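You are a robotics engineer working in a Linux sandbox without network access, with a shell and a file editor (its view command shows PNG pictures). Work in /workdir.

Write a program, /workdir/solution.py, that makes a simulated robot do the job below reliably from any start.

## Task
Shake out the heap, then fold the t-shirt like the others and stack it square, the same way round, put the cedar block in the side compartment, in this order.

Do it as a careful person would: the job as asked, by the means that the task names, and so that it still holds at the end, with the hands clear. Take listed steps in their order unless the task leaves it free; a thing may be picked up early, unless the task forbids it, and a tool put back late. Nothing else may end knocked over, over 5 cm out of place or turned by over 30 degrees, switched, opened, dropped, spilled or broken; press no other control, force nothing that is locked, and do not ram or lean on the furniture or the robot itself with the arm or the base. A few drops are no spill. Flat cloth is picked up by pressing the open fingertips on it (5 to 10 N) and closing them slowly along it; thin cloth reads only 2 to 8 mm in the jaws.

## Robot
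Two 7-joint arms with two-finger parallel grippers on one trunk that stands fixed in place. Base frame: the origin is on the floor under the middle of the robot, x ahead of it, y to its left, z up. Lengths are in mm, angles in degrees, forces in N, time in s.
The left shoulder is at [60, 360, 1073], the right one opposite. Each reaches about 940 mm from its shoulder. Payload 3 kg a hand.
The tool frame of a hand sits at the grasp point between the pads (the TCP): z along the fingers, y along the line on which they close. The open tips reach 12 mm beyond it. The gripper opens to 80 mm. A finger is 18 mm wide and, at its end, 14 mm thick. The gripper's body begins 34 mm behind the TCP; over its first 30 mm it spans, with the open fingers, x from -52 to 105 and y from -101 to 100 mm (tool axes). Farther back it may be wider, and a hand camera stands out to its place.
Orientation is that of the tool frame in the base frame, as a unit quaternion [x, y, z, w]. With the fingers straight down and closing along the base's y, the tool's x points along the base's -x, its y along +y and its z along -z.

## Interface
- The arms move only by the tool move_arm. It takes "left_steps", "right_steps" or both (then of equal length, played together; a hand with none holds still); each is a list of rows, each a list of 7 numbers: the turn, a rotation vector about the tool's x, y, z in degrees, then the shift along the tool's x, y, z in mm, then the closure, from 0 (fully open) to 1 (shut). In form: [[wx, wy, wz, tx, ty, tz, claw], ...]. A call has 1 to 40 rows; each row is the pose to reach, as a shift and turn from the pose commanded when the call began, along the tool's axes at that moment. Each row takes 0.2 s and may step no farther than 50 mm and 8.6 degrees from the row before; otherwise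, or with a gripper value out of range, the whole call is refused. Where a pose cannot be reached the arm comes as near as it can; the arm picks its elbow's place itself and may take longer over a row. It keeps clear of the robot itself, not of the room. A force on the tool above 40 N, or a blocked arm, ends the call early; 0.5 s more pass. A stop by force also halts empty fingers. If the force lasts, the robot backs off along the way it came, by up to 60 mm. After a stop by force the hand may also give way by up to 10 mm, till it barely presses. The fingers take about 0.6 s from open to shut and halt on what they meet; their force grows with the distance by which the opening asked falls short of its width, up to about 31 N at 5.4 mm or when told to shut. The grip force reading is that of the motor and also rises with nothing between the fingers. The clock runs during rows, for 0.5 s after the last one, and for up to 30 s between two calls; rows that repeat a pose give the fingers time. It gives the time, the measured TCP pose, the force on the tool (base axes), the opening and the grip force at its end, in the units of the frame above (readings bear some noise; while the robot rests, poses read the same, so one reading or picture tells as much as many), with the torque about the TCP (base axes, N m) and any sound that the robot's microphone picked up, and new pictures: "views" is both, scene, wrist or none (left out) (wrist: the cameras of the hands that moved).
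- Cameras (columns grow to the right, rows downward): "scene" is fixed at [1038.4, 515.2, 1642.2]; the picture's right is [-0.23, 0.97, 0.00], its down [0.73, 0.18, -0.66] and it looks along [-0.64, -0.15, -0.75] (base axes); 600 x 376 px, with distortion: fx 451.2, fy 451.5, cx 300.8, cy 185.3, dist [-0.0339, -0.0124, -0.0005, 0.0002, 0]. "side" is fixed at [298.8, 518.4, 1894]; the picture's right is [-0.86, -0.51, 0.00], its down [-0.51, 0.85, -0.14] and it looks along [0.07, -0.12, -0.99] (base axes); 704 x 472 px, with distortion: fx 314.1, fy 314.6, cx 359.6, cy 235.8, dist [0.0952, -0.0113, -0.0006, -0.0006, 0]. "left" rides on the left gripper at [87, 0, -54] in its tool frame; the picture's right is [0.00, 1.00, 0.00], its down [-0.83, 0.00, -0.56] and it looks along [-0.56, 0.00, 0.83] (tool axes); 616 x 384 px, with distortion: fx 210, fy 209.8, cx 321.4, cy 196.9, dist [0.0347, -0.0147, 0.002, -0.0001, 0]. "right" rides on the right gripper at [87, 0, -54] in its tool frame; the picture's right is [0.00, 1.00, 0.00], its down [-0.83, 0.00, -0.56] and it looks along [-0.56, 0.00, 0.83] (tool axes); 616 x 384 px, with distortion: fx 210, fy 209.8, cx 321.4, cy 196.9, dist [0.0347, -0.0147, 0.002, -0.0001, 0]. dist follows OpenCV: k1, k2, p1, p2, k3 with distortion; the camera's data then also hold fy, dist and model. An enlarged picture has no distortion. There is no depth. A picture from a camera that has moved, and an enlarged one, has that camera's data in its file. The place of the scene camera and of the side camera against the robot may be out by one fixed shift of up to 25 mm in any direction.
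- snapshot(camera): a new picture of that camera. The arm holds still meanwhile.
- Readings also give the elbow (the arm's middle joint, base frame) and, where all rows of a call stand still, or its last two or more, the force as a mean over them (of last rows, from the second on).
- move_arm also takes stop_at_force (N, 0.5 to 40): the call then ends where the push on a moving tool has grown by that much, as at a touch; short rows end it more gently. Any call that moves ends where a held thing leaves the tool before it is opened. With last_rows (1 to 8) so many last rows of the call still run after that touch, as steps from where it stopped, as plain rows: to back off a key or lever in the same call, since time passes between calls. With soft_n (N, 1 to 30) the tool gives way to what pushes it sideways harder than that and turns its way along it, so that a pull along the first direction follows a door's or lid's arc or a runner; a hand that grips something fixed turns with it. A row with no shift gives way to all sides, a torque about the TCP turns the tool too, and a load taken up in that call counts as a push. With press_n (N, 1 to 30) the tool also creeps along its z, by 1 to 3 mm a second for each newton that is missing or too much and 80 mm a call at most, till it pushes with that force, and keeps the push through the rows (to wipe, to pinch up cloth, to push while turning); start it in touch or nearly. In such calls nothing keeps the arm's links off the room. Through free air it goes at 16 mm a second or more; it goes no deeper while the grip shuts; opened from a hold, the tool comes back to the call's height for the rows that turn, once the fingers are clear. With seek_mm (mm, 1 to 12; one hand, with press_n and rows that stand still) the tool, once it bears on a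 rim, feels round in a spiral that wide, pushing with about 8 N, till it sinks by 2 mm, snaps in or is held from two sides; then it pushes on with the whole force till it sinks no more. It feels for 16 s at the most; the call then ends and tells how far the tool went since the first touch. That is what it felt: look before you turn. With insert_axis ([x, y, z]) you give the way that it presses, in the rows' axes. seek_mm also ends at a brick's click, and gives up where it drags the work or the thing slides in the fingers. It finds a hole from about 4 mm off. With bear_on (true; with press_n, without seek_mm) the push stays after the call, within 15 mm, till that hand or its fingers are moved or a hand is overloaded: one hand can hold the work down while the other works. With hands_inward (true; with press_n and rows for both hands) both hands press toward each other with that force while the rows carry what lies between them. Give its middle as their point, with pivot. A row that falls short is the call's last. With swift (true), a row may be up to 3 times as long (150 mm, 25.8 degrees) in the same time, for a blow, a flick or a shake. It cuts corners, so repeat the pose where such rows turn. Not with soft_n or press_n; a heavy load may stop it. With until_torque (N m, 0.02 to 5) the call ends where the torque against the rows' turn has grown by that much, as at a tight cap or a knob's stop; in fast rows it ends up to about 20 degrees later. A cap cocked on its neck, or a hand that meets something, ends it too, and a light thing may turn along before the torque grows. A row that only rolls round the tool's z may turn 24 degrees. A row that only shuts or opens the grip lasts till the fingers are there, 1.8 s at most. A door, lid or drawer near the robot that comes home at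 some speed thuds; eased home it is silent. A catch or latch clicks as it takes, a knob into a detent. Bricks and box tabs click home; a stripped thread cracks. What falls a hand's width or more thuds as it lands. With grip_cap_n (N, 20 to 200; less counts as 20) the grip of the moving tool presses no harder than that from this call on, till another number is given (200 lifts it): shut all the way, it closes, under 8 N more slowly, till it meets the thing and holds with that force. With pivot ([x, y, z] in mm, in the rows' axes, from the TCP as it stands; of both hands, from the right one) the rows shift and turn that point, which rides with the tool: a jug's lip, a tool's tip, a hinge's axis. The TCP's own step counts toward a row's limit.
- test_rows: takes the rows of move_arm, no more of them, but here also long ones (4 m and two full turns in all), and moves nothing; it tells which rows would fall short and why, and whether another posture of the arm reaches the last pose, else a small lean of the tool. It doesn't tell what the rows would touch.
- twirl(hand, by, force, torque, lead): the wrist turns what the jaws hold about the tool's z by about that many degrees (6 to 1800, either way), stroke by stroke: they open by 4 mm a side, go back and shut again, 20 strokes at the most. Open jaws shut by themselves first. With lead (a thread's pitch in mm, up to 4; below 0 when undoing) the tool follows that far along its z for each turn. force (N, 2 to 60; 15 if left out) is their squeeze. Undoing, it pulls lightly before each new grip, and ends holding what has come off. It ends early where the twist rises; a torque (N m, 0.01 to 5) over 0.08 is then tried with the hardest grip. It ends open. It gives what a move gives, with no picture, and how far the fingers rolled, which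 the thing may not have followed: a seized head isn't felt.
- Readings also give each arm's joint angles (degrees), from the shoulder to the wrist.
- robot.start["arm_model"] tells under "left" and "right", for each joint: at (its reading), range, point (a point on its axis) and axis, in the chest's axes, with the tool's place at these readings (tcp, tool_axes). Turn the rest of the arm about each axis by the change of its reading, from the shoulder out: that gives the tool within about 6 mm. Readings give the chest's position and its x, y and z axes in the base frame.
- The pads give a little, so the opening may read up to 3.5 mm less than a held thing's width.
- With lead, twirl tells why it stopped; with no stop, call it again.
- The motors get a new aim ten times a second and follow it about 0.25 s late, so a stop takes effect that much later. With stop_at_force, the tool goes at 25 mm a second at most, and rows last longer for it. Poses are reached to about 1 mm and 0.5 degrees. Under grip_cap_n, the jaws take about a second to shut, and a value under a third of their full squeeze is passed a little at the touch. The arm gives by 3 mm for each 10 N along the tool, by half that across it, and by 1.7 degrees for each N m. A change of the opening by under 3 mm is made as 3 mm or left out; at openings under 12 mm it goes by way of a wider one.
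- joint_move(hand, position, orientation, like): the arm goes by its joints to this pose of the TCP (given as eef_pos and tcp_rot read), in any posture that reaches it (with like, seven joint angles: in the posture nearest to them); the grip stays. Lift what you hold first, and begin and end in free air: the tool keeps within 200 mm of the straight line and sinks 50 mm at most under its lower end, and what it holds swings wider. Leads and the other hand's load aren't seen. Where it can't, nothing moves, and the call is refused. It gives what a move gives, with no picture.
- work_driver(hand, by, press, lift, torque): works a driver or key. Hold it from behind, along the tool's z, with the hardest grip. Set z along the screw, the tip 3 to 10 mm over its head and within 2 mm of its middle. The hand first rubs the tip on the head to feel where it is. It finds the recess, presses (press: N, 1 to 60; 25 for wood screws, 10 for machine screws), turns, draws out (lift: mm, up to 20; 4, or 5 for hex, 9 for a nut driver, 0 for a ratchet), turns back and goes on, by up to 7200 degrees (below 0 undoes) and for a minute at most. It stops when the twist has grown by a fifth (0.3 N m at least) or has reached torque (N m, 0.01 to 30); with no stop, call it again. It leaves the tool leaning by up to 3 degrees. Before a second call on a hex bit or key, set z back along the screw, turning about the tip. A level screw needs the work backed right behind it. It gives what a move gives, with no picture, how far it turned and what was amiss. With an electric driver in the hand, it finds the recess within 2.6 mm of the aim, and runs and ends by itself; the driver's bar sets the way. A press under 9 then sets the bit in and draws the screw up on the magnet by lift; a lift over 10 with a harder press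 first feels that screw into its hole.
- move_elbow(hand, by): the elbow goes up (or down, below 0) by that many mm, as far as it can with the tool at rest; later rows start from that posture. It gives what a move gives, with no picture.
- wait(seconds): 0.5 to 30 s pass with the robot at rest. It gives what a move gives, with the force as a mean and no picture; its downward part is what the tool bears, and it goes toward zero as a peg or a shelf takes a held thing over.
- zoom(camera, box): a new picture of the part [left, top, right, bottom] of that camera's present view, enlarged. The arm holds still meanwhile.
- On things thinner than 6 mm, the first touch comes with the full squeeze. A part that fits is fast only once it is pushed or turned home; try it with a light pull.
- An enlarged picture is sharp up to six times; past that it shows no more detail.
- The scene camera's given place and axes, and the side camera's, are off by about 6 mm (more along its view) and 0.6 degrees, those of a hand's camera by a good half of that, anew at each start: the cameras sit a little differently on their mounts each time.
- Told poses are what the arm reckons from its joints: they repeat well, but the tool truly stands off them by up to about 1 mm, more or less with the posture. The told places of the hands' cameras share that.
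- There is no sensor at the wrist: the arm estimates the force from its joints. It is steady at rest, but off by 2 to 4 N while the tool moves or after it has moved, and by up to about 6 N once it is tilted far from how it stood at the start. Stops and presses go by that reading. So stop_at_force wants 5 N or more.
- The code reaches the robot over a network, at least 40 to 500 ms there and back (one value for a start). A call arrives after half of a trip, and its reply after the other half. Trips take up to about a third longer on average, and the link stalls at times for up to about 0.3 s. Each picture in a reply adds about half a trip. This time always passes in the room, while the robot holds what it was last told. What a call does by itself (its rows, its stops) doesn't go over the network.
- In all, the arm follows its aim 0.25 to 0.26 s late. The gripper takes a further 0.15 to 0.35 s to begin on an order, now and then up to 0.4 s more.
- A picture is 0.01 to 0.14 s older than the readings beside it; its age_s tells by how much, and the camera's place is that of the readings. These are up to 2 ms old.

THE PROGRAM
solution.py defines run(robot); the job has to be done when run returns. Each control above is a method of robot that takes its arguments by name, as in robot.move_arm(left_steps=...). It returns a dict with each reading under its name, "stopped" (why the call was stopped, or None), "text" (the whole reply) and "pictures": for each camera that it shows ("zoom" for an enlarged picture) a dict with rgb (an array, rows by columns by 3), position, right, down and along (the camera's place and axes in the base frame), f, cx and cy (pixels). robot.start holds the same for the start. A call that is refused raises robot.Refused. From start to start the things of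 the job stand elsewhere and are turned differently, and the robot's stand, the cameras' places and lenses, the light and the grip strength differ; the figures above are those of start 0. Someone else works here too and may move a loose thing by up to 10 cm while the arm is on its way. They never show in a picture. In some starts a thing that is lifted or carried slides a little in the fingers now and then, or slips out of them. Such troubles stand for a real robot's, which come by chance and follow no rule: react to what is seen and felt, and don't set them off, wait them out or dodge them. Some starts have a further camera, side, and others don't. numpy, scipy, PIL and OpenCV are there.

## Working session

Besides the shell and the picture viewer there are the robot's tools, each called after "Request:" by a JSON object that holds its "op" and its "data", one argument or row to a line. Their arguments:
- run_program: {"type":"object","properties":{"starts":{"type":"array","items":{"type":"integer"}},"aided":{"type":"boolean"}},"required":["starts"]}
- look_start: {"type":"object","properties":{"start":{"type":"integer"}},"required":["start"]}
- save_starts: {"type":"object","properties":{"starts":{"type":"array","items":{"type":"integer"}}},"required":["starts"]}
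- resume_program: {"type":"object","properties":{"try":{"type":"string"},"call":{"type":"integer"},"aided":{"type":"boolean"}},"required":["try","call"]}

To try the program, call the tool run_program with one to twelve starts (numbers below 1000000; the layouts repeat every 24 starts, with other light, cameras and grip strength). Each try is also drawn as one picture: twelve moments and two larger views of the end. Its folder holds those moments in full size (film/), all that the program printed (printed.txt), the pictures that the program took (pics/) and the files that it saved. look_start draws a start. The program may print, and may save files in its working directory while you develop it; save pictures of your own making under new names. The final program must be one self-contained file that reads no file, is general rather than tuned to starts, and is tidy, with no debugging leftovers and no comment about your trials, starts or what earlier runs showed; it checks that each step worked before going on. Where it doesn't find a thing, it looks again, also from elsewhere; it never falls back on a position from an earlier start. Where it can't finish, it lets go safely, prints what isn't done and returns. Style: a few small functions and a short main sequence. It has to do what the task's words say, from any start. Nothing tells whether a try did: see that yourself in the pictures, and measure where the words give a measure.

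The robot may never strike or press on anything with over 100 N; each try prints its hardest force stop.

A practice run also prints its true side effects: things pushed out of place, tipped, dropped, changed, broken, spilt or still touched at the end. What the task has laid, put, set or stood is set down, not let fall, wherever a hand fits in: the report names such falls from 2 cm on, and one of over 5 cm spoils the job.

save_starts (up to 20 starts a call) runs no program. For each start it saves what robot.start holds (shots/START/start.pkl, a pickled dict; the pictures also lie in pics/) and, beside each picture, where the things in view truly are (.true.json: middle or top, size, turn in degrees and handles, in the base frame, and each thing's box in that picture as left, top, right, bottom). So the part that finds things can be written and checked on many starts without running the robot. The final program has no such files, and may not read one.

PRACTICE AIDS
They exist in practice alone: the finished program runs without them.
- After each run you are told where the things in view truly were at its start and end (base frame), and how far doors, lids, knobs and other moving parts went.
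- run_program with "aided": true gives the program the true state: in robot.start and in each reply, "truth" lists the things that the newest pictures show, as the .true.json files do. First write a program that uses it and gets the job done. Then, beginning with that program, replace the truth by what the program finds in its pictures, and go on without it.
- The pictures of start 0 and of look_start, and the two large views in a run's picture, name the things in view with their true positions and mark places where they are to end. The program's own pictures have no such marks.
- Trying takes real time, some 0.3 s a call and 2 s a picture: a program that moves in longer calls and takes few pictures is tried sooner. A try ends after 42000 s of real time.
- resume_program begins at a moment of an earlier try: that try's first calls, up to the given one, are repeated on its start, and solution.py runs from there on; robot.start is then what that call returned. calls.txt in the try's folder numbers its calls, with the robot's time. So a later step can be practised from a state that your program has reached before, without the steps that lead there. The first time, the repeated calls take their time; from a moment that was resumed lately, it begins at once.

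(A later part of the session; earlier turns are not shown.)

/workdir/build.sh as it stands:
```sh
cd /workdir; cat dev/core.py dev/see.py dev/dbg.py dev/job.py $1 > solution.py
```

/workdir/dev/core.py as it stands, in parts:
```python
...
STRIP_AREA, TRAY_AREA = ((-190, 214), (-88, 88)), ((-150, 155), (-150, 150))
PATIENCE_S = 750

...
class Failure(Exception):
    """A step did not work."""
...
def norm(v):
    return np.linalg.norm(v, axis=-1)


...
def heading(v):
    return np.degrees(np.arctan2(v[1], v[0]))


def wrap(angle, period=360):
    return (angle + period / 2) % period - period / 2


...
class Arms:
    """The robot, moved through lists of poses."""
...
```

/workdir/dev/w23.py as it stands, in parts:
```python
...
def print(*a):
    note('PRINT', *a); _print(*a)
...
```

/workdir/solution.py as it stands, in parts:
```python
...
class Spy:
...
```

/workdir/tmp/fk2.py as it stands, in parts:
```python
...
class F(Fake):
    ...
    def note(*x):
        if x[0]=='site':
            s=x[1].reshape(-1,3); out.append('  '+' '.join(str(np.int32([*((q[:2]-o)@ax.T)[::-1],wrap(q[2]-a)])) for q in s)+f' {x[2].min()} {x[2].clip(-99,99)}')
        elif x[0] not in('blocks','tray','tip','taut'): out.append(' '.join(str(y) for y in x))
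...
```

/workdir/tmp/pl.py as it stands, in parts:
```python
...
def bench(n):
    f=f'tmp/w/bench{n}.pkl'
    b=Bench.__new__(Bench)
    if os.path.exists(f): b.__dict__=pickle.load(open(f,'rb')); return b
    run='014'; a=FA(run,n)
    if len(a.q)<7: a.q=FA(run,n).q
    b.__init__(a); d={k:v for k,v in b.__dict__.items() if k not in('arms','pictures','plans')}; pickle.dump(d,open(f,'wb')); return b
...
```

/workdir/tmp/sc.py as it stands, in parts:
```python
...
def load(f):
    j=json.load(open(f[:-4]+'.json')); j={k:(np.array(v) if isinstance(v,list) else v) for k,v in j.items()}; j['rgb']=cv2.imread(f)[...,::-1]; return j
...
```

```bash
cd /workdir && python3 -c "
import pickle
s=pickle.load(open('shots/0/start.pkl','rb'))
for h in('left','right'): print(h,[j['range'] for j in s['arm_model'][h]['joints']] if 'joints' in s['arm_model'][h] else s['arm_model'][h])
"; grep -h '^neck\|^strip\|^flat' runs/023_start195/log.txt runs/019_start171/log.txt runs/018_start147/log.txt | cut -c1-220; grep -B12 -m1 '^flat' runs/023_start195/log.txt | grep -v move_arm | cut -c1-220;  grep '^site' runs/023_start195/log.txt | head -6; python3 tmp/fk2.py 96 2>&1 | head -14
```

```text
left {'at': [-24.69, -42.2, -2.77, 146.0, -1.87, 76.14, -26.2], 'range': [[-164.0, 164.0], [-99.0, 99.0], [-164.0, 164.0], [6.0, 174.0], [-164.0, 164.0], [-33.0, 179.0], [-209.0, 119.0]], 'point': [[60.0, 360.0, 0.0], [60.0, 360.0, 0.0], [-132.9, 271.3, 234.1], [-79.1, 300.5, 289.4], [271.7, 476.8, 277.8], [271.7, 476.8, 277.8], [350.7, 515.7, 170.8]], 'axis': [[0.0, 0.0, -1.0], [-0.4177, 0.9086, 0.0], [0.6103, 0.2806, -0.7408], [-0.4498, 0.8926, -0.0325], [-0.8706, -0.43, 0.239], [-0.443, 0.8965, -0.0008], [-0.0009, 0.0004, 1.0]], 'slides': [False, False, False, False, False, False, False], 'tcp': [350.8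, 515.7, 70.8], 'tool_axes': [[-1.0, -0.0017, -0.0009], [-0.0017, 1.0, -0.0004], [0.0009, -0.0004, -1.0]]}
right {'at': [33.66, 10.87, 4.25, 94.2, -0.85, 74.96, 38.0], 'range': [[-164.0, 164.0], [-99.0, 99.0], [-164.0, 164.0], [6.0, 174.0], [-164.0, 164.0], [-33.0, 179.0], [-209.0, 119.0]], 'point': [[60.0, -360.0, 0.0], [60.0, -360.0, 0.0], [109.6, -327.0, 310.3], [173.5, -277.1, 294.8], [483.1, -36.3, 274.8], [483.1, -36.3, 274.8], [552.4, 17.9, 167.9]], 'axis': [[0.0, 0.0, 1.0], [-0.5542, 0.8324, 0.0], [0.1569, 0.1045, 0.9821], [-0.6133, 0.7898, 0.014], [0.7605, 0.5952, -0.2595], [-0.6164, 0.7875, -0.0003], [0.0002, -0.0002, -1.0]], 'slides': [False, False, False, False, False, False, False], 'tcp': [552.4, 17.9, 67.8], 'tool_axes': [[-1.0, -0.0009, -0.0002], [-0.0009, 1.0, -0.0002], [0.0002, -0.0002, -1.0]]}
flat 0.88 [365.8 614.9  96. ]
neck [338.8 826.6  96.9] [521.8 425.4] 179 [-204.    44.1] [41.6]
strip [593.5 114.   40.6] neck [226.   -0.7] -6 [[0, 0, 0, -83, -81, -78, -72], [0, 0, 0, 83, 77, 77, 80]]
flat 0.88 [370.8 594.9  99. ]
neck [296.8 789.1 105.6] [536.8 431.4] 177 [-206.6   37.8] [41.5]
strip [586.6 111.2  41.8] neck [226.    2.2] -8 [[0, 0, 0, -79, -85, -83, -79], [0, 0, 0, 79, 75, 72, 73]]
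flat 0.8 [346.4 584.7 105. ]
neck [269.9 750.4 113.1] [527.9 439.2] 182 [-173.2   43.3] [33.7]
strip [619.4 110.5  43.5] neck [226.1  -3.7] -7 [[0, 0, 0, -78, -77, -78, -68], [0, 0, 0, 78, 71, 67, 70]]
flat 0.83 [341.7 609.8  93. ]
flat 0.88 [356.7 584.8 102. ]
neck [322.  791.1 103.1] [526.7 430.3] 158 [-205.2   23.2] [34.]
strip [617.4 109.   40.7] neck [226.5  -8.8] -11 [[0, 0, 0, -80, -78, -75, -69], [0, 0, 0, 79, 74, 75, 78]]
flat 0.9 [409.1 621.3  81. ]
neck [434.6 834.5  84.2] [523.1 407.8] 206 [-211.9   59.1] [21.9]
strip [596.1 125.9  41.4] neck [226.   -1.3] -5 [[0, 0, -54, -84, -82, -82, -83], [0, 0, 69, 83, 79, 75, 79]]
  #57 t=134.4 (3474) 3 L[ 385  789 1250] F[ 1 -6  0] o3.0 j[-40  -6 -12 100  -1  83 -20] R[ 426  402 1248] F[-1  8  2] o3.5 j[67 38 -5 53  5 48 53] stopped in row 3 (right hand): the force on the tool changed by as much 
taut 296 389
  #58 t=135.3 (3509) 1 L[ 384  785 1250] F[-1 -4 -1] o3.0 j[-40  -6 -12 100  -2  83 -19] R[ 428  407 1251] F[-3  6  1] o3.4 j[68 38 -6 53  5 46 53] 
  #59 t=137.7 (3596) 8 L[ 384  784 1251] F[-1 -4  0] o3.0 j[-38  -7 -13 100  -2  83 -19] R[ 427  407 1252] F[0 5 3] o3.4 j[67 38 -4 53  3 46 53] 
  #60 t=143.9 (3795) 23 L[222 764 801] F[ 0 -4  0] o3.0 j[-79  16   9 150 -10  12 -28] R[265 390 802] F[-3  5  1] o3.4 j[78 54 -4 84  7 21 61] 
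  #61 t=145.2 (3832) 1 L[223 765 802] F[-1 -1  1] o24.0 j[-78  16   8 150 -11  12 -27] R[267 389 801] F[-2  2  1] o24.3 j[78 54 -4 84  7 21 61] 
  #62 t=148.1 (3879) 4 L[221 763 932] F[-2 -1  0] o80.0 j[-113  -10   47  151   13   33  -45] R[262 374 928] F[-2  2  2] o80.0 j[80 38 -7 92  7 30 61] 
  #63 t=151.1 (3887) 11 R[ 676 -399 1182] F[-1  1 -2] o80.0 j[ 20  30 -36  63  13 109 -12] 
  #64 t=153.1 (3891) 5 L[ 446  632 1214] F[-2  0  0] o80.0 j[-111   -5   73   96    3  106   -4] 
  #65 zoom left [[243, 429, 729], [524, 427, 789], [561, 736, 781], [267, 710, 781]] [338 816 783] 0.87 802.0
flat 0.88 [365.8 614.9  96. ]
site [627.7 135.2  43.4 332.8 523.7 -99.1] [  5 -14  70 119 209 230  46 190 123   0  33 136 220 264 137  33  -4  11  -4  25]
site [586.6 233.9 -45.8] [161  22  14   7  49  20 305]
site [748.1 154.5 -66.6] [ 41  54  59  35  92  85 498 196]
site [355.7 672.6 -11.8] [159  23  47  29 172 100 239]
site [ 564.8  613.8 -173.6] [ 60 -28  61   0  22  91 206 -12 -11]
site [ 342.5  530.2 -102.6] [ -1  39 141 223 263 171  22  -3  30  -1  21]
96 I sim 225 cpu 14 worst [ 710  114 -125   58]
bench [ 82.2 875.3 320.5] [ 54.5 887.6 412.4] [780.9 123.6] [509. 282.  40.]
  [-314   49   -5] [ 153  148 -151] -11 [  4 -11  20  74  99  99   8  99  99  23  99  99  99  99  99  23  23  22  16  36]
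  [-227   92  -95] -4 [99  7 -4  5 41  1 99]
run-up 0 0 0
  [240 267 -62] 37 [99 37 69 42 99 87 99]
  [-336  116 -114] 57 [59 67 83 67 57 72 99 99]
run-up 0 100 10
  [ -1 352 125] -12 [ 99 -12  55   0  26  99  99 -10 -10]
flat 0.8 [448.3 567.7  85.7]
neck [465.  776.3  85.8] [581.2 351. ] 185 [-206.5   36.2] [41.7]
strip [663.2 121.5  44.9] neck [214.   -0.5] 0 [[-89, -89, -89, -89, -89, -89, -89], [89, 88, 88, 89, 89, 88, 88]]
  [ 149  148 -152] 18 [20 99 99 99 99 99 21 25 25 18 36]
stack [-113.4  -93.9] [111.9  92.3] [225.4 186.2] misfit 4 bulge 2 [[-92, -92, -92, -92, -92], [90, 90, 90, 90, 90]]
```

```bash
cd /workdir && cat > dev/w24.py <<'EOF'


PATIENCE_S = 850
STOP_S = 450
TRIAL = {"on": False, "forced": False}
_run = run
_print = print
_inspect_stack = inspect_stack
_inspect_flat = inspect_flat
class Halt(BaseException):
    pass
def inspect_stack(bench, pile):
    _inspect_stack(bench, pile)
    note('STACK OK', bench.arms.reply['time'])
    _print('STACK OK', bench.arms.reply['time'])
def inspect_flat(bench):
    ends = _inspect_flat(bench)
    if TRIAL["on"] and not TRIAL["forced"] and START % 24 not in (0, 3) and bench.arms.reply['time'] < 200:
        TRIAL["forced"] = True
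        raise Failure('forced')
    return ends
_call = Arms.call
def call(self, control, **arguments):
    if TRIAL["on"] and self.reply['time'] > STOP_S:
        raise Halt()
    return _call(self, control, **arguments)
Arms.call = call
def print(*a):
    note('PRINT', *a); _print(*a)
def run(robot):
    TRIAL["on"] = bool(robot.start.get("truth"))
    try:
        _run(Spy(robot))
    except Halt:
        note('HALT')
    except Exception:
        note('CRASH', traceback.format_exc()); _print(traceback.format_exc()[-600:])
EOF
sed -i 's/^PATIENCE_S = 750/PATIENCE_S = 850/' dev/core.py
sh build.sh dev/w24.py && python3 tmp/fk2.py 101 2>&1 | grep -v '^  \[\|run-up' | cut -c1-160 | tail -12; python3 -m pyflakes solution.py 2>/dev/null | head; diff dev/job_023.py dev/job.py; diff dev/core_023.py dev/core.py
```

```text
STACK OK 182.10000000000014
101 C sim 217 cpu 14 worst [ 705  114 -153   32]
bench [781.2 635.2 281. ] [766.3 661.3 372.9] [ 700.7 -380.6] [614.  -50.5 170. ]
flat 0.8 [ 733.2  192.  -278. ]
neck [ 762.6  399.1 -278.1] [852.6 -32.9] 220 [-205.1   70.3] [83.1]
strip [668.9  87.1  15.9] neck [214.    0.1] 0 [[-89, -89, -89, -89, -89, -89, -89], [89, 89, 89, 89, 89, 88, 88]]
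stack [-112.7  -94.2] [112.4  91.3] [225.1 185.5] misfit 4 bulge 2 [[-92, -92, -92, -92, -92], [89, 89, 89, 89, 90]]
collar -1
STACK OK 182.10000000000014
route ('left', array([744.4, 509.9, 371. ]), 5)
48c48,50
<         bare = np.any([bare_wood(plan) for plan in self.plans], 0)
---
>         self.views = np.sum([plan.seen for plan in self.plans], 0)
>         votes = np.sum([bare_wood(plan) for plan in self.plans], 0)
>         bare = votes > 0
53c55,56
<         self.inland = distance_inside(convex_hull(self.bare), self.plan.cell)
---
>         agreed = ndimage.binary_opening(self.bare & (votes > self.views / 2), iterations=2)
>         self.inland = distance_inside(convex_hull(agreed), self.plan.cell) + 4
75c78
<         heap = np.sum([plan.yellow for plan in self.plans], 0) >= 0.5 * np.maximum(np.sum([plan.seen for plan in self.plans], 0), 1)
---
>         heap = np.sum([plan.yellow for plan in self.plans], 0) >= np.maximum(self.views, 1) / 2
173c176
<         yield from (reach(holder, site[..., :2], 900), reach(holder, end, 900 if held_up else 880), reach(taker, tip, 810))
---
>         yield from (reach(holder, site[..., :2], 900), reach(holder, end, 900 if held_up else 910), reach(taker, tip, 810))
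187c190,191
<         room = min(bench.room(lane, tray=False).min(), reach(hand, start, 900, 280), bench.leeway(hand, start) - 215, 0)
---
>         room = min(bench.room(lane, tray=False).min(), bench.depth(start[None])[0] - 20,
>                    reach(hand, start, 900, 280), bench.leeway(hand, start) - 215, 0)
224,225c228,229
<         yield 2 * (bench.depth(places(strip, [(0, -55), (0, 55), (200, -55), (200, 55)])) - 25)
<         folding = {h: places(strip, [(195 * SIDE[h], 85), (195 * SIDE[h], -110)]) for h in HANDS}
---
>         yield 2 * (bench.depth(places(strip, [(-20, -70), (-20, 70), (200, -55), (200, 55)])) - 25)
>         folding = {h: places(strip, [(16 + 195 * SIDE[h], aside) for aside in (85, -110)]) for h in HANDS}
315c319
< def trail(bench, hand, taker, hang, stops):
---
> def trail(bench, hand, taker, hang, stops, twist=None):
318c322
<     Its lowest tip trails behind. Returns the site that the stops count from.
---
>     Its lowest tip trails behind. `twist` is the hand's yaw against the drag. Returns the site that the stops count from.
322a327,328
>     if twist is not None:
>         yaw += wrap(site[2] + twist - yaw + 45 * SIDE[hand]) - 45 * SIDE[hand]
340,341c346,350
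< def take_edge(bench, hand, site, lane=200):
<     """Pinch the shirt just inside its foremost point in a lane along a site; farther in if that catches nothing."""
---
> def take_edge(bench, hand, site, lane=200, from_neck=0):
>     """Pinch the shirt just inside its foremost point in a lane along a site; farther in if that catches nothing.
> 
>     With `from_neck`, the lane runs that far to the left of the neck, if the collar shows.
>     """
346a356,358
>         if from_neck:
>             with suppress(Failure):
>                 aside -= spot_of(site, cloth.neck(place(site, -15, -from_neck)))[1] + from_neck
464a477,497
> def stretch_diagonal(bench, site):
>     """With a hem corner in the right hand, take the far sleeve with the left one and pull the shirt taut over a site.
> 
>     The shirt is turned so that its sleeve trails. If it comes out a little short, the sleeve lay tucked under, and it
>     is trailed the other way about. If that does not help, the left hand keeps the shirt for the next try.
>     """
>     arms, middle, across = bench.arms, place(site, 100), site[2] + 90
>     twist = arms["right"][3] - heading(bench.shirt - arms["right"][:2])
>     for turn, shortest in ((60, SLEEVE_SPAN), (240, DIAGONAL)):
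>         lane = trail(bench, "right", "left", 475, [(60, 460), (330, 210)], twist + turn)
>         take_edge(bench, "left", site_at(lane, 50, turn=180))
>         length = hang_out(arms, middle, across, 430, SLEEVE_SPAN, 510)
>         if length > DIAGONAL:
>             return
>         carry(arms, [(middle, 520)], across, 300)
>         if length <= shortest:
>             arms.grip(["right"], OPEN)
>             raise Failure("the hands did not get opposite corners")
>         arms.grip(["left"], OPEN)
> 
> 
471,477c504,508
<     take_edge(bench, "left", site_at(trail(bench, "right", "left", 475, [(60, 460), (330, 210)]), 50, turn=180))
<     site = plan_spread(bench, 1, 480, 200, grid((10, 120), (-110, 90)) + grid((120, 210), (-230, 220)), {"left": (45, 30)})
<     length = hang_out(arms, place(site, 100), site[2] + 90, 430, 485, 510)
<     if length > SLEEVE_SPAN:
<         lay_down(arms, site, 325, 125)
<         arms.let_go(["left"])
<         take_edge(bench, "left", site_at(site, 80, 25, 180), lane=8)
---
>     site = plan_spread(bench, 1, 480, 200, grid((10, 120), (-110, 90)) + grid((120, 210), (-230, 220)), {"left": (40, 20)})
>     stretch_diagonal(bench, site)
>     lay_down(arms, site, 325, 125)
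>     arms.let_go(["left"])
>     take_edge(bench, "left", site_at(site, 80, 20, 180), lane=8, from_neck=100)
480c511
<     gap = hang_out(arms, place(site, 160), site[2] - 90, 470, 365, 430)
---
>     hang_out(arms, place(site, 160), site[2] - 90, 470, 365, 430)
484,486d514
<     if length < SLEEVE_SPAN:
<         bench.hanger = site_at(site, 225, 20 - gap / 2, -90)
<         raise Failure("both hem corners came up together")
522c550
<     length = hang_out(arms, strip[:2], strip[2], 440, 368, 405)
---
>     length = hang_out(arms, place(strip, 16), strip[2], 440, 368, 405)
524c552
<     carry(arms, [(place(strip, 0, aside), height) for aside, height in stops], strip[2], length - 15, step=30)
---
>     carry(arms, [(place(strip, 16, aside), height) for aside, height in stops], strip[2], length - 15, step=30)
526c554
<     bench.shirt, bench.hanger = strip[:2], site_at(strip, 170, -55, -45)
---
>     bench.shirt, bench.hanger = strip[:2], site_at(strip, 186, -55, -45)
532c560
<     site = oblong(cloth.points[spots_of(strip, cloth.points)[0] > -60], strip[2])
---
>     site = oblong(cloth.points[spots_of(strip, cloth.points)[0] > -45], strip[2])
552c580
<     first, last = (place(pile, ahead) for ahead in LAYING)
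---
>     first, last = (place(pile, ahead, -4) for ahead in LAYING)
594c622
<     for tries_left in reversed(range(10)):
---
>     for tries_left in reversed(range(14)):
20,21c20,21
< SLEEVE_SPAN = 450
< STRIP_WIDTH, FOLD_LINE, LAYING = 160, 226, (121, -86)
---
> SLEEVE_SPAN, DIAGONAL = 450, 485
> STRIP_WIDTH, FOLD_LINE, LAYING = 160, 214, (116, -79)
23,24c23,24
< STRIP_AREA, TRAY_AREA = ((-200, 226), (-88, 88)), ((-150, 155), (-150, 150))
< PATIENCE_S = 750
---
> STRIP_AREA, TRAY_AREA = ((-190, 214), (-88, 88)), ((-150, 155), (-150, 150))
> PATIENCE_S = 850
276c276,277
<             rows = np.array(rows[1:41])
---
>             turned = np.maximum.accumulate(abs(np.array(rows[1:41]) - rows[0])[:, :, 3].max(1))
>             rows = np.array(rows[1:41])[turned < 170]
287c288
<             if miss[-1] < 10 and len(legs) <= 40:
---
>             if miss[-1] < 10 and len(legs) == len(rows):
```

```bash
cd /workdir && cat > tmp/h5.py <<'EOF'
import sys,re,glob,numpy as np
exec(open('/workdir/dev/core.py').read())
def truth(l):
    m=re.search(r'\[\[.*\]\] \[.*?\]',l)
    if m: return np.array(re.findall(r'-?\d+',m[0]),float).reshape(5,3)
def hands(l): return {h:(np.array(p.split(),float),float(o),np.array(j.split(),float)) for h,p,o,j in re.findall(r'([LR])\[(.*?)\].*? o([\d.]+) j\[(.*?)\]',l)}
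NM=['H0','H1','S2','S3','N']; out=[]
for run in sys.argv[1:]:
  for d in sorted(glob.glob(f'runs/{run}_start*')):
    n=d.split('start')[1]; L=open(d+'/log.txt').read().split('\n')
    for j,l in enumerate(L):
        if not l.startswith('tip right'): continue
        i=max(k for k in range(j) if L[k].startswith(('site','tip','AGAIN')))
        if not L[i].startswith('site'): continue
        site=np.array(re.findall(r'-?[\d.]+',L[i].split(']')[0]),float); seg=L[i:j]
        st=[(truth(seg[m-1]),*list(hands(x).items())[0]) for m,x in enumerate(seg) if m and len(hands(x))==1 and truth(seg[m-1]) is not None]
        if len(st)<3: continue
        T,h,(p,o,jj)=st[-2]; Th,_,(ph,_,_)=st[1]
        dd=norm(Th-ph); k=np.argsort(dd)[:2]; low=np.argsort(Th[:4,2])[:2]
        pick=np.array(re.findall(r'-?[\d.]+',l)[:2],float); T3=truth(L[j-1]); e=norm(T3[:4,:2]-pick); c=np.argmin(e)
        off=(T[low[0]]-p)[:2]
        out.append((e[low[0]],f'{run}:{n:>3} {h} hold '+','.join(f'{NM[q]} {dd[q]:3.0f}' for q in k)+' | lowest '+','.join(f'{NM[q]} {ph[2]-Th[q,2]:3.0f}' for q in low)+f' | hand z {p[2]-780:3.0f} tip z {T[low[0],2]-780:3.0f} off/drag {wrap(heading(off)-site[2]):5.0f} {norm(off):3.0f} | pick-lowest {e[low[0]]:3.0f} nearest {NM[c]} {e[c]:3.0f}'))
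for _,s in sorted(out): print(s)
EOF
python3 tmp/h5.py 018 019 023 2>&1 | tail -62
```

```text
018:144 L hold S2  85,N 126 | lowest H0 245,H1 240 | hand z 306 tip z  72 off/drag  -161  51 | pick-lowest  21 nearest H0  21
019:181 R hold S2  99,N 122 | lowest H0 228,S3 136 | hand z 276 tip z  46 off/drag   149  57 | pick-lowest  21 nearest H0  21
023:205 R hold S2  94,N 129 | lowest H0 243,S3 150 | hand z 232 tip z  10 off/drag   136  80 | pick-lowest  21 nearest H0  21
023:196 L hold N  92,S2 128 | lowest H0 417,H1 349 | hand z 469 tip z  57 off/drag   -12  83 | pick-lowest  21 nearest H0  21
023:192 L hold S2  20,N 231 | lowest H0 495,S3 463 | hand z 470 tip z -29 off/drag   -64   7 | pick-lowest  21 nearest H0  21
019:171 L hold S2  96,H1 103 | lowest H0 232,S3 122 | hand z 274 tip z  64 off/drag  -163  87 | pick-lowest  21 nearest H0  21
019:169 R hold S2 112,N 131 | lowest H0 253,H1 244 | hand z 274 tip z  20 off/drag  -142  36 | pick-lowest  21 nearest H1  10
019:172 L hold S2  90,N 143 | lowest H0 494,S3 381 | hand z 514 tip z  27 off/drag    91  46 | pick-lowest  21 nearest H0  21
019:172 L hold N 104,S2 130 | lowest H0 450,H1 384 | hand z 514 tip z  78 off/drag  -178 101 | pick-lowest  21 nearest H0  21
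023:204 R hold S2 102,H1 109 | lowest H0 229,S3 103 | hand z 230 tip z   2 off/drag   -89  53 | pick-lowest  22 nearest H0  22
023:205 L hold S2  96,N 149 | lowest H0 475,S3 381 | hand z 470 tip z   2 off/drag  -119  71 | pick-lowest  22 nearest H0  22
019:178 R hold S2 104,N 131 | lowest H0 246,H1 241 | hand z 272 tip z  26 off/drag  -133  47 | pick-lowest  22 nearest H1   6
018:167 L hold N  78,S2 147 | lowest H0 451,H1 376 | hand z 480 tip z  36 off/drag     6  75 | pick-lowest  22 nearest H0  22
019:183 R hold S2  99,H1 113 | lowest H0 242,S3 109 | hand z 274 tip z  30 off/drag  -131  49 | pick-lowest  22 nearest H0  22
019:172 R hold S2 102,N 129 | lowest H0 251,H1 239 | hand z 274 tip z  21 off/drag  -118  45 | pick-lowest  23 nearest H1  21
019:170 R hold S2 103,N 128 | lowest H0 249,H1 243 | hand z 277 tip z  27 off/drag  -115  26 | pick-lowest  23 nearest H1   7
018:145 R hold S2 102,N 128 | lowest H0 252,H1 245 | hand z 305 tip z  54 off/drag  -150  40 | pick-lowest  23 nearest H1  16
019:183 L hold S2 100,N 142 | lowest H0 484,S3 377 | hand z 515 tip z  30 off/drag   159  35 | pick-lowest  23 nearest H0  23
023:194 R hold S2 102,N 126 | lowest H0 253,H1 241 | hand z 226 tip z   2 off/drag  -124  47 | pick-lowest  23 nearest H0  23
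023:206 L hold N  55,S3 155 | lowest H1 451,H0 403 | hand z 470 tip z  19 off/drag  -165  28 | pick-lowest  23 nearest H1  23
018:157 R hold N  23,S2 189 | lowest H0 406,H1 372 | hand z 480 tip z  84 off/drag    37 119 | pick-lowest  23 nearest H0  23
023:193 L hold S2 102,N 131 | lowest H0 481,H1 378 | hand z 470 tip z  -9 off/drag   161  34 | pick-lowest  24 nearest H0  24
023:200 R hold S2  95,N 125 | lowest H0 252,S3 148 | hand z 226 tip z   1 off/drag   157  43 | pick-lowest  24 nearest H0  24
023:207 R hold S2 101,N 121 | lowest H0 244,H1 237 | hand z 231 tip z   1 off/drag  -127  87 | pick-lowest  25 nearest H1  11
018:155 R hold S2 101,N 124 | lowest H0 255,H1 248 | hand z 303 tip z  57 off/drag   -92  91 | pick-lowest  25 nearest H0  25
023:195 L hold S2  85,N 117 | lowest H0 246,H1 239 | hand z 230 tip z   2 off/drag  -162  72 | pick-lowest  25 nearest H1  15
019:179 R hold S2  99,N 131 | lowest H0 258,H1 253 | hand z 273 tip z  23 off/drag  -131  77 | pick-lowest  25 nearest H1  15
019:178 L hold S2  42,N 212 | lowest H0 508,S3 447 | hand z 514 tip z  14 off/drag   111  71 | pick-lowest  27 nearest H0  27
018:148 R hold S2  94,H1 119 | lowest H0 249,H1 113 | hand z 305 tip z  55 off/drag  -144  59 | pick-lowest  27 nearest H0  27
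018:144 L hold N 109,S2 124 | lowest H0 449,H1 360 | hand z 479 tip z  38 off/drag   -26 100 | pick-lowest  28 nearest H0  28
023:205 L hold N 117,S2 174 | lowest H0 425,H1 381 | hand z 470 tip z  48 off/drag  -147 113 | pick-lowest  28 nearest H0  28
019:177 L hold S3  23,N 227 | lowest H1 483,S2 453 | hand z 514 tip z  27 off/drag   159  55 | pick-lowest  28 nearest H1  28
019:181 L hold H1  20,H0 306 | lowest S3 492,S2 342 | hand z 530 tip z  37 off/drag   165  75 | pick-lowest  29 nearest S3  29
023:195 L hold N  56,S2 194 | lowest H0 450,H1 411 | hand z 469 tip z  30 off/drag  -152  97 | pick-lowest  31 nearest H0  31
018:159 L hold S2  49,N 160 | lowest H0 468,S3 385 | hand z 480 tip z   7 off/drag  -105  48 | pick-lowest  31 nearest H0  31
023:194 L hold N  81,S2 159 | lowest H0 434,H1 370 | hand z 471 tip z  36 off/drag   -56  20 | pick-lowest  33 nearest H0  33
019:170 L hold S3  55,N 180 | lowest H1 486,S2 426 | hand z 515 tip z  31 off/drag   106  56 | pick-lowest  33 nearest H1  33
023:204 L hold N  99,S2 156 | lowest H0 447,H1 386 | hand z 469 tip z  47 off/drag  -102  38 | pick-lowest  36 nearest H0  36
019:178 L hold S2  71,N 176 | lowest H0 457,S3 393 | hand z 515 tip z  58 off/drag    85  13 | pick-lowest  37 nearest H0  37
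019:181 R hold S2  60,N 129 | lowest H0 209,S3 208 | hand z 273 tip z  63 off/drag   149  16 | pick-lowest  38 nearest S3   8
019:179 L hold N  60,S2 186 | lowest H0 454,H1 407 | hand z 515 tip z  68 off/drag    74  65 | pick-lowest  39 nearest H1  21
023:204 R hold S3  74,N 159 | lowest H1 453,S2 371 | hand z 469 tip z  12 off/drag    43  35 | pick-lowest  42 nearest S2  33
019:170 L hold S3  28,N 170 | lowest H1 408,H0 331 | hand z 515 tip z 108 off/drag    85  35 | pick-lowest  48 nearest H1  48
019:168 L hold S2  82,N 114 | lowest H0 254,H1 244 | hand z 274 tip z  16 off/drag     9  47 | pick-lowest  50 nearest H1  21
019:171 L hold N  90,S2 213 | lowest H0 453,H1 415 | hand z 513 tip z  70 off/drag  -177 120 | pick-lowest  51 nearest H0  51
023:203 R hold S3  46,N 232 | lowest H1 477,S2 454 | hand z 470 tip z   2 off/drag    45 106 | pick-lowest  53 nearest S2   4
019:177 L hold S3  22,N 235 | lowest H1 495,S2 456 | hand z 515 tip z  19 off/drag   137  81 | pick-lowest  54 nearest H1  54
019:176 R hold H1  79,S2 232 | lowest S3 454,H0 320 | hand z 514 tip z  57 off/drag  -134  84 | pick-lowest  58 nearest S3  58
018:152 L hold H1 164,S2 216 | lowest S3 429,H0 339 | hand z 391 tip z   1 off/drag   -45  68 | pick-lowest  60 nearest H0  58
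019:173 L hold S2  17,N 241 | lowest H0 506,S3 467 | hand z 516 tip z   8 off/drag    97  70 | pick-lowest  62 nearest S3  52
019:178 R hold H0  87,H1 224 | lowest S2 412,S3 302 | hand z 516 tip z  99 off/drag   150  36 | pick-lowest  62 nearest S2  62
019:168 L hold S3   6,N 262 | lowest H1 517,S2 488 | hand z 514 tip z   2 off/drag    50  67 | pick-lowest  68 nearest S2  42
023:192 L hold S2  82,N 121 | lowest H0 244,H1 239 | hand z 231 tip z   0 off/drag   168  60 | pick-lowest  69 nearest H0  69
023:192 L hold H1 111,N 153 | lowest S3 301,H0 298 | hand z 470 tip z 153 off/drag   138  84 | pick-lowest  69 nearest S3  69
018:153 L hold N  40,S2 184 | lowest H0 440,H1 398 | hand z 481 tip z  36 off/drag  -111  11 | pick-lowest  71 nearest H1  22
019:176 L hold N  70,S2 186 | lowest H0 390,H1 386 | hand z 529 tip z 126 off/drag    85  96 | pick-lowest  83 nearest H1  19
023:203 R hold H0  19,H1 278 | lowest S2 496,S3 328 | hand z 470 tip z -19 off/drag   -32  53 | pick-lowest  84 nearest S2  84
019:170 L hold S3 199,N 210 | lowest H1 305,S2 282 | hand z 514 tip z 208 off/drag  -165  83 | pick-lowest  90 nearest H1  90
019:173 R hold H0  61,S2 113 | lowest H1 119,S3 114 | hand z 274 tip z 154 off/drag     9  16 | pick-lowest  91 nearest S2  50
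018:144 L hold S3  23,N 254 | lowest H1 469,S2 460 | hand z 479 tip z  10 off/drag    42  50 | pick-lowest  94 nearest S2  79
019:177 L hold N  59,S2 149 | lowest H0 410,H1 389 | hand z 513 tip z  65 off/drag    81 102 | pick-lowest 100 nearest H1  28
023:206 L hold N  22,S2  36 | lowest H0 366,H1 355 | hand z 470 tip z  95 off/drag    65  99 | pick-lowest 101 nearest H1  85
```

```bash
cd /workdir && ls -la solution.py dev/ | head -60 && cat dev/w24.py && cat build.sh && ls runs | tail -15
```

```text
-rw-r--r-- 1 agent agent 65658 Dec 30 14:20 solution.py

dev/:
total 472
drwxr-xr-x 2 agent agent  4096 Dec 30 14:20 .
drwxr-xr-x 8 agent agent  4096 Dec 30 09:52 ..
-rw-r--r-- 1 agent agent 13964 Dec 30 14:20 core.py
-rw-r--r-- 1 agent agent 11681 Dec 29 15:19 core_014.py
-rw-r--r-- 1 agent agent 12064 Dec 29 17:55 core_016.py
-rw-r--r-- 1 agent agent 13589 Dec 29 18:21 core_018.py
-rw-r--r-- 1 agent agent 13673 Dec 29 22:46 core_019.py
-rw-r--r-- 1 agent agent 13832 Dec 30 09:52 core_023.py
-rw-r--r-- 1 agent agent 12024 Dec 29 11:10 core_old.py
-rw-r--r-- 1 agent agent  3333 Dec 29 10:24 d1.py
-rw-r--r-- 1 agent agent  1156 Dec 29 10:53 d2.py
-rw-r--r-- 1 agent agent  2092 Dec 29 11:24 dbg.py
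-rw-r--r-- 1 agent agent  1235 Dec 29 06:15 e1.py
-rw-r--r-- 1 agent agent  1382 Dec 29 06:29 e2.py
-rw-r--r-- 1 agent agent  3787 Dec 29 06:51 e3.py
-rw-r--r-- 1 agent agent  5733 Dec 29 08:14 e4.py
-rw-r--r-- 1 agent agent  3161 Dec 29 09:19 e5.py
-rw-r--r-- 1 agent agent  2409 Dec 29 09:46 e6.py
-rw-r--r-- 1 agent agent  1376 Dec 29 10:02 e7.py
-rw-r--r-- 1 agent agent  2729 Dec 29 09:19 ex.py
-rw-r--r-- 1 agent agent  1398 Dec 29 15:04 g1.py
-rw-r--r-- 1 agent agent 37331 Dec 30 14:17 job.py
-rw-r--r-- 1 agent agent 28049 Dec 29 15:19 job_014.py
-rw-r--r-- 1 agent agent 28894 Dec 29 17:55 job_016.py
-rw-r--r-- 1 agent agent 34412 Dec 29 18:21 job_018.py
-rw-r--r-- 1 agent agent 34489 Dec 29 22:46 job_019.py
-rw-r--r-- 1 agent agent 35924 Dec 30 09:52 job_023.py
-rw-r--r-- 1 agent agent  1201 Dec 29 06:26 kin.py
-rw-r--r-- 1 agent agent  4093 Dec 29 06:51 lib0.py
-rw-r--r-- 1 agent agent  2541 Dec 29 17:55 p1.py
-rw-r--r-- 1 agent agent 11190 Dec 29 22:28 see.py
-rw-r--r-- 1 agent agent  8347 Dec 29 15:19 see_014.py
-rw-r--r-- 1 agent agent 11275 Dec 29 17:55 see_016.py
-rw-r--r-- 1 agent agent 11189 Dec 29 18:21 see_018.py
-rw-r--r-- 1 agent agent 11190 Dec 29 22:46 see_019.py
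-rw-r--r-- 1 agent agent 11190 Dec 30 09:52 see_023.py
-rw-r--r-- 1 agent agent   251 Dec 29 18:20 w.py
-rw-r--r-- 1 agent agent   548 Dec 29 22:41 w19.py
-rw-r--r-- 1 agent agent  1865 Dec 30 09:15 w20t.py
-rw-r--r-- 1 agent agent   775 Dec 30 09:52 w23.py
-rw-r--r-- 1 agent agent  1081 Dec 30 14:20 w24.py


PATIENCE_S = 850
STOP_S = 450
TRIAL = {"on": False, "forced": False}
_run = run
_print = print
_inspect_stack = inspect_stack
_inspect_flat = inspect_flat
class Halt(BaseException):
    pass
def inspect_stack(bench, pile):
    _inspect_stack(bench, pile)
    note('STACK OK', bench.arms.reply['time'])
    _print('STACK OK', bench.arms.reply['time'])
def inspect_flat(bench):
    ends = _inspect_flat(bench)
    if TRIAL["on"] and not TRIAL["forced"] and START % 24 not in (0, 3) and bench.arms.reply['time'] < 200:
        TRIAL["forced"] = True
        raise Failure('forced')
    return ends
_call = Arms.call
def call(self, control, **arguments):
    if TRIAL["on"] and self.reply['time'] > STOP_S:
        raise Halt()
    return _call(self, control, **arguments)
Arms.call = call
def print(*a):
    note('PRINT', *a); _print(*a)
def run(robot):
    TRIAL["on"] = bool(robot.start.get("truth"))
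    try:
        _run(Spy(robot))
    except Halt:
        note('HALT')
    except Exception:
        note('CRASH', traceback.format_exc()); _print(traceback.format_exc()[-600:])
cd /workdir; cat dev/core.py dev/see.py dev/dbg.py dev/job.py $1 > solution.py
020_start2
021_start26
022_start2
023_start192
023_start193
023_start194
023_start195
023_start196
023_start197
023_start200
023_start203
023_start204
023_start205
023_start206
023_start207
```

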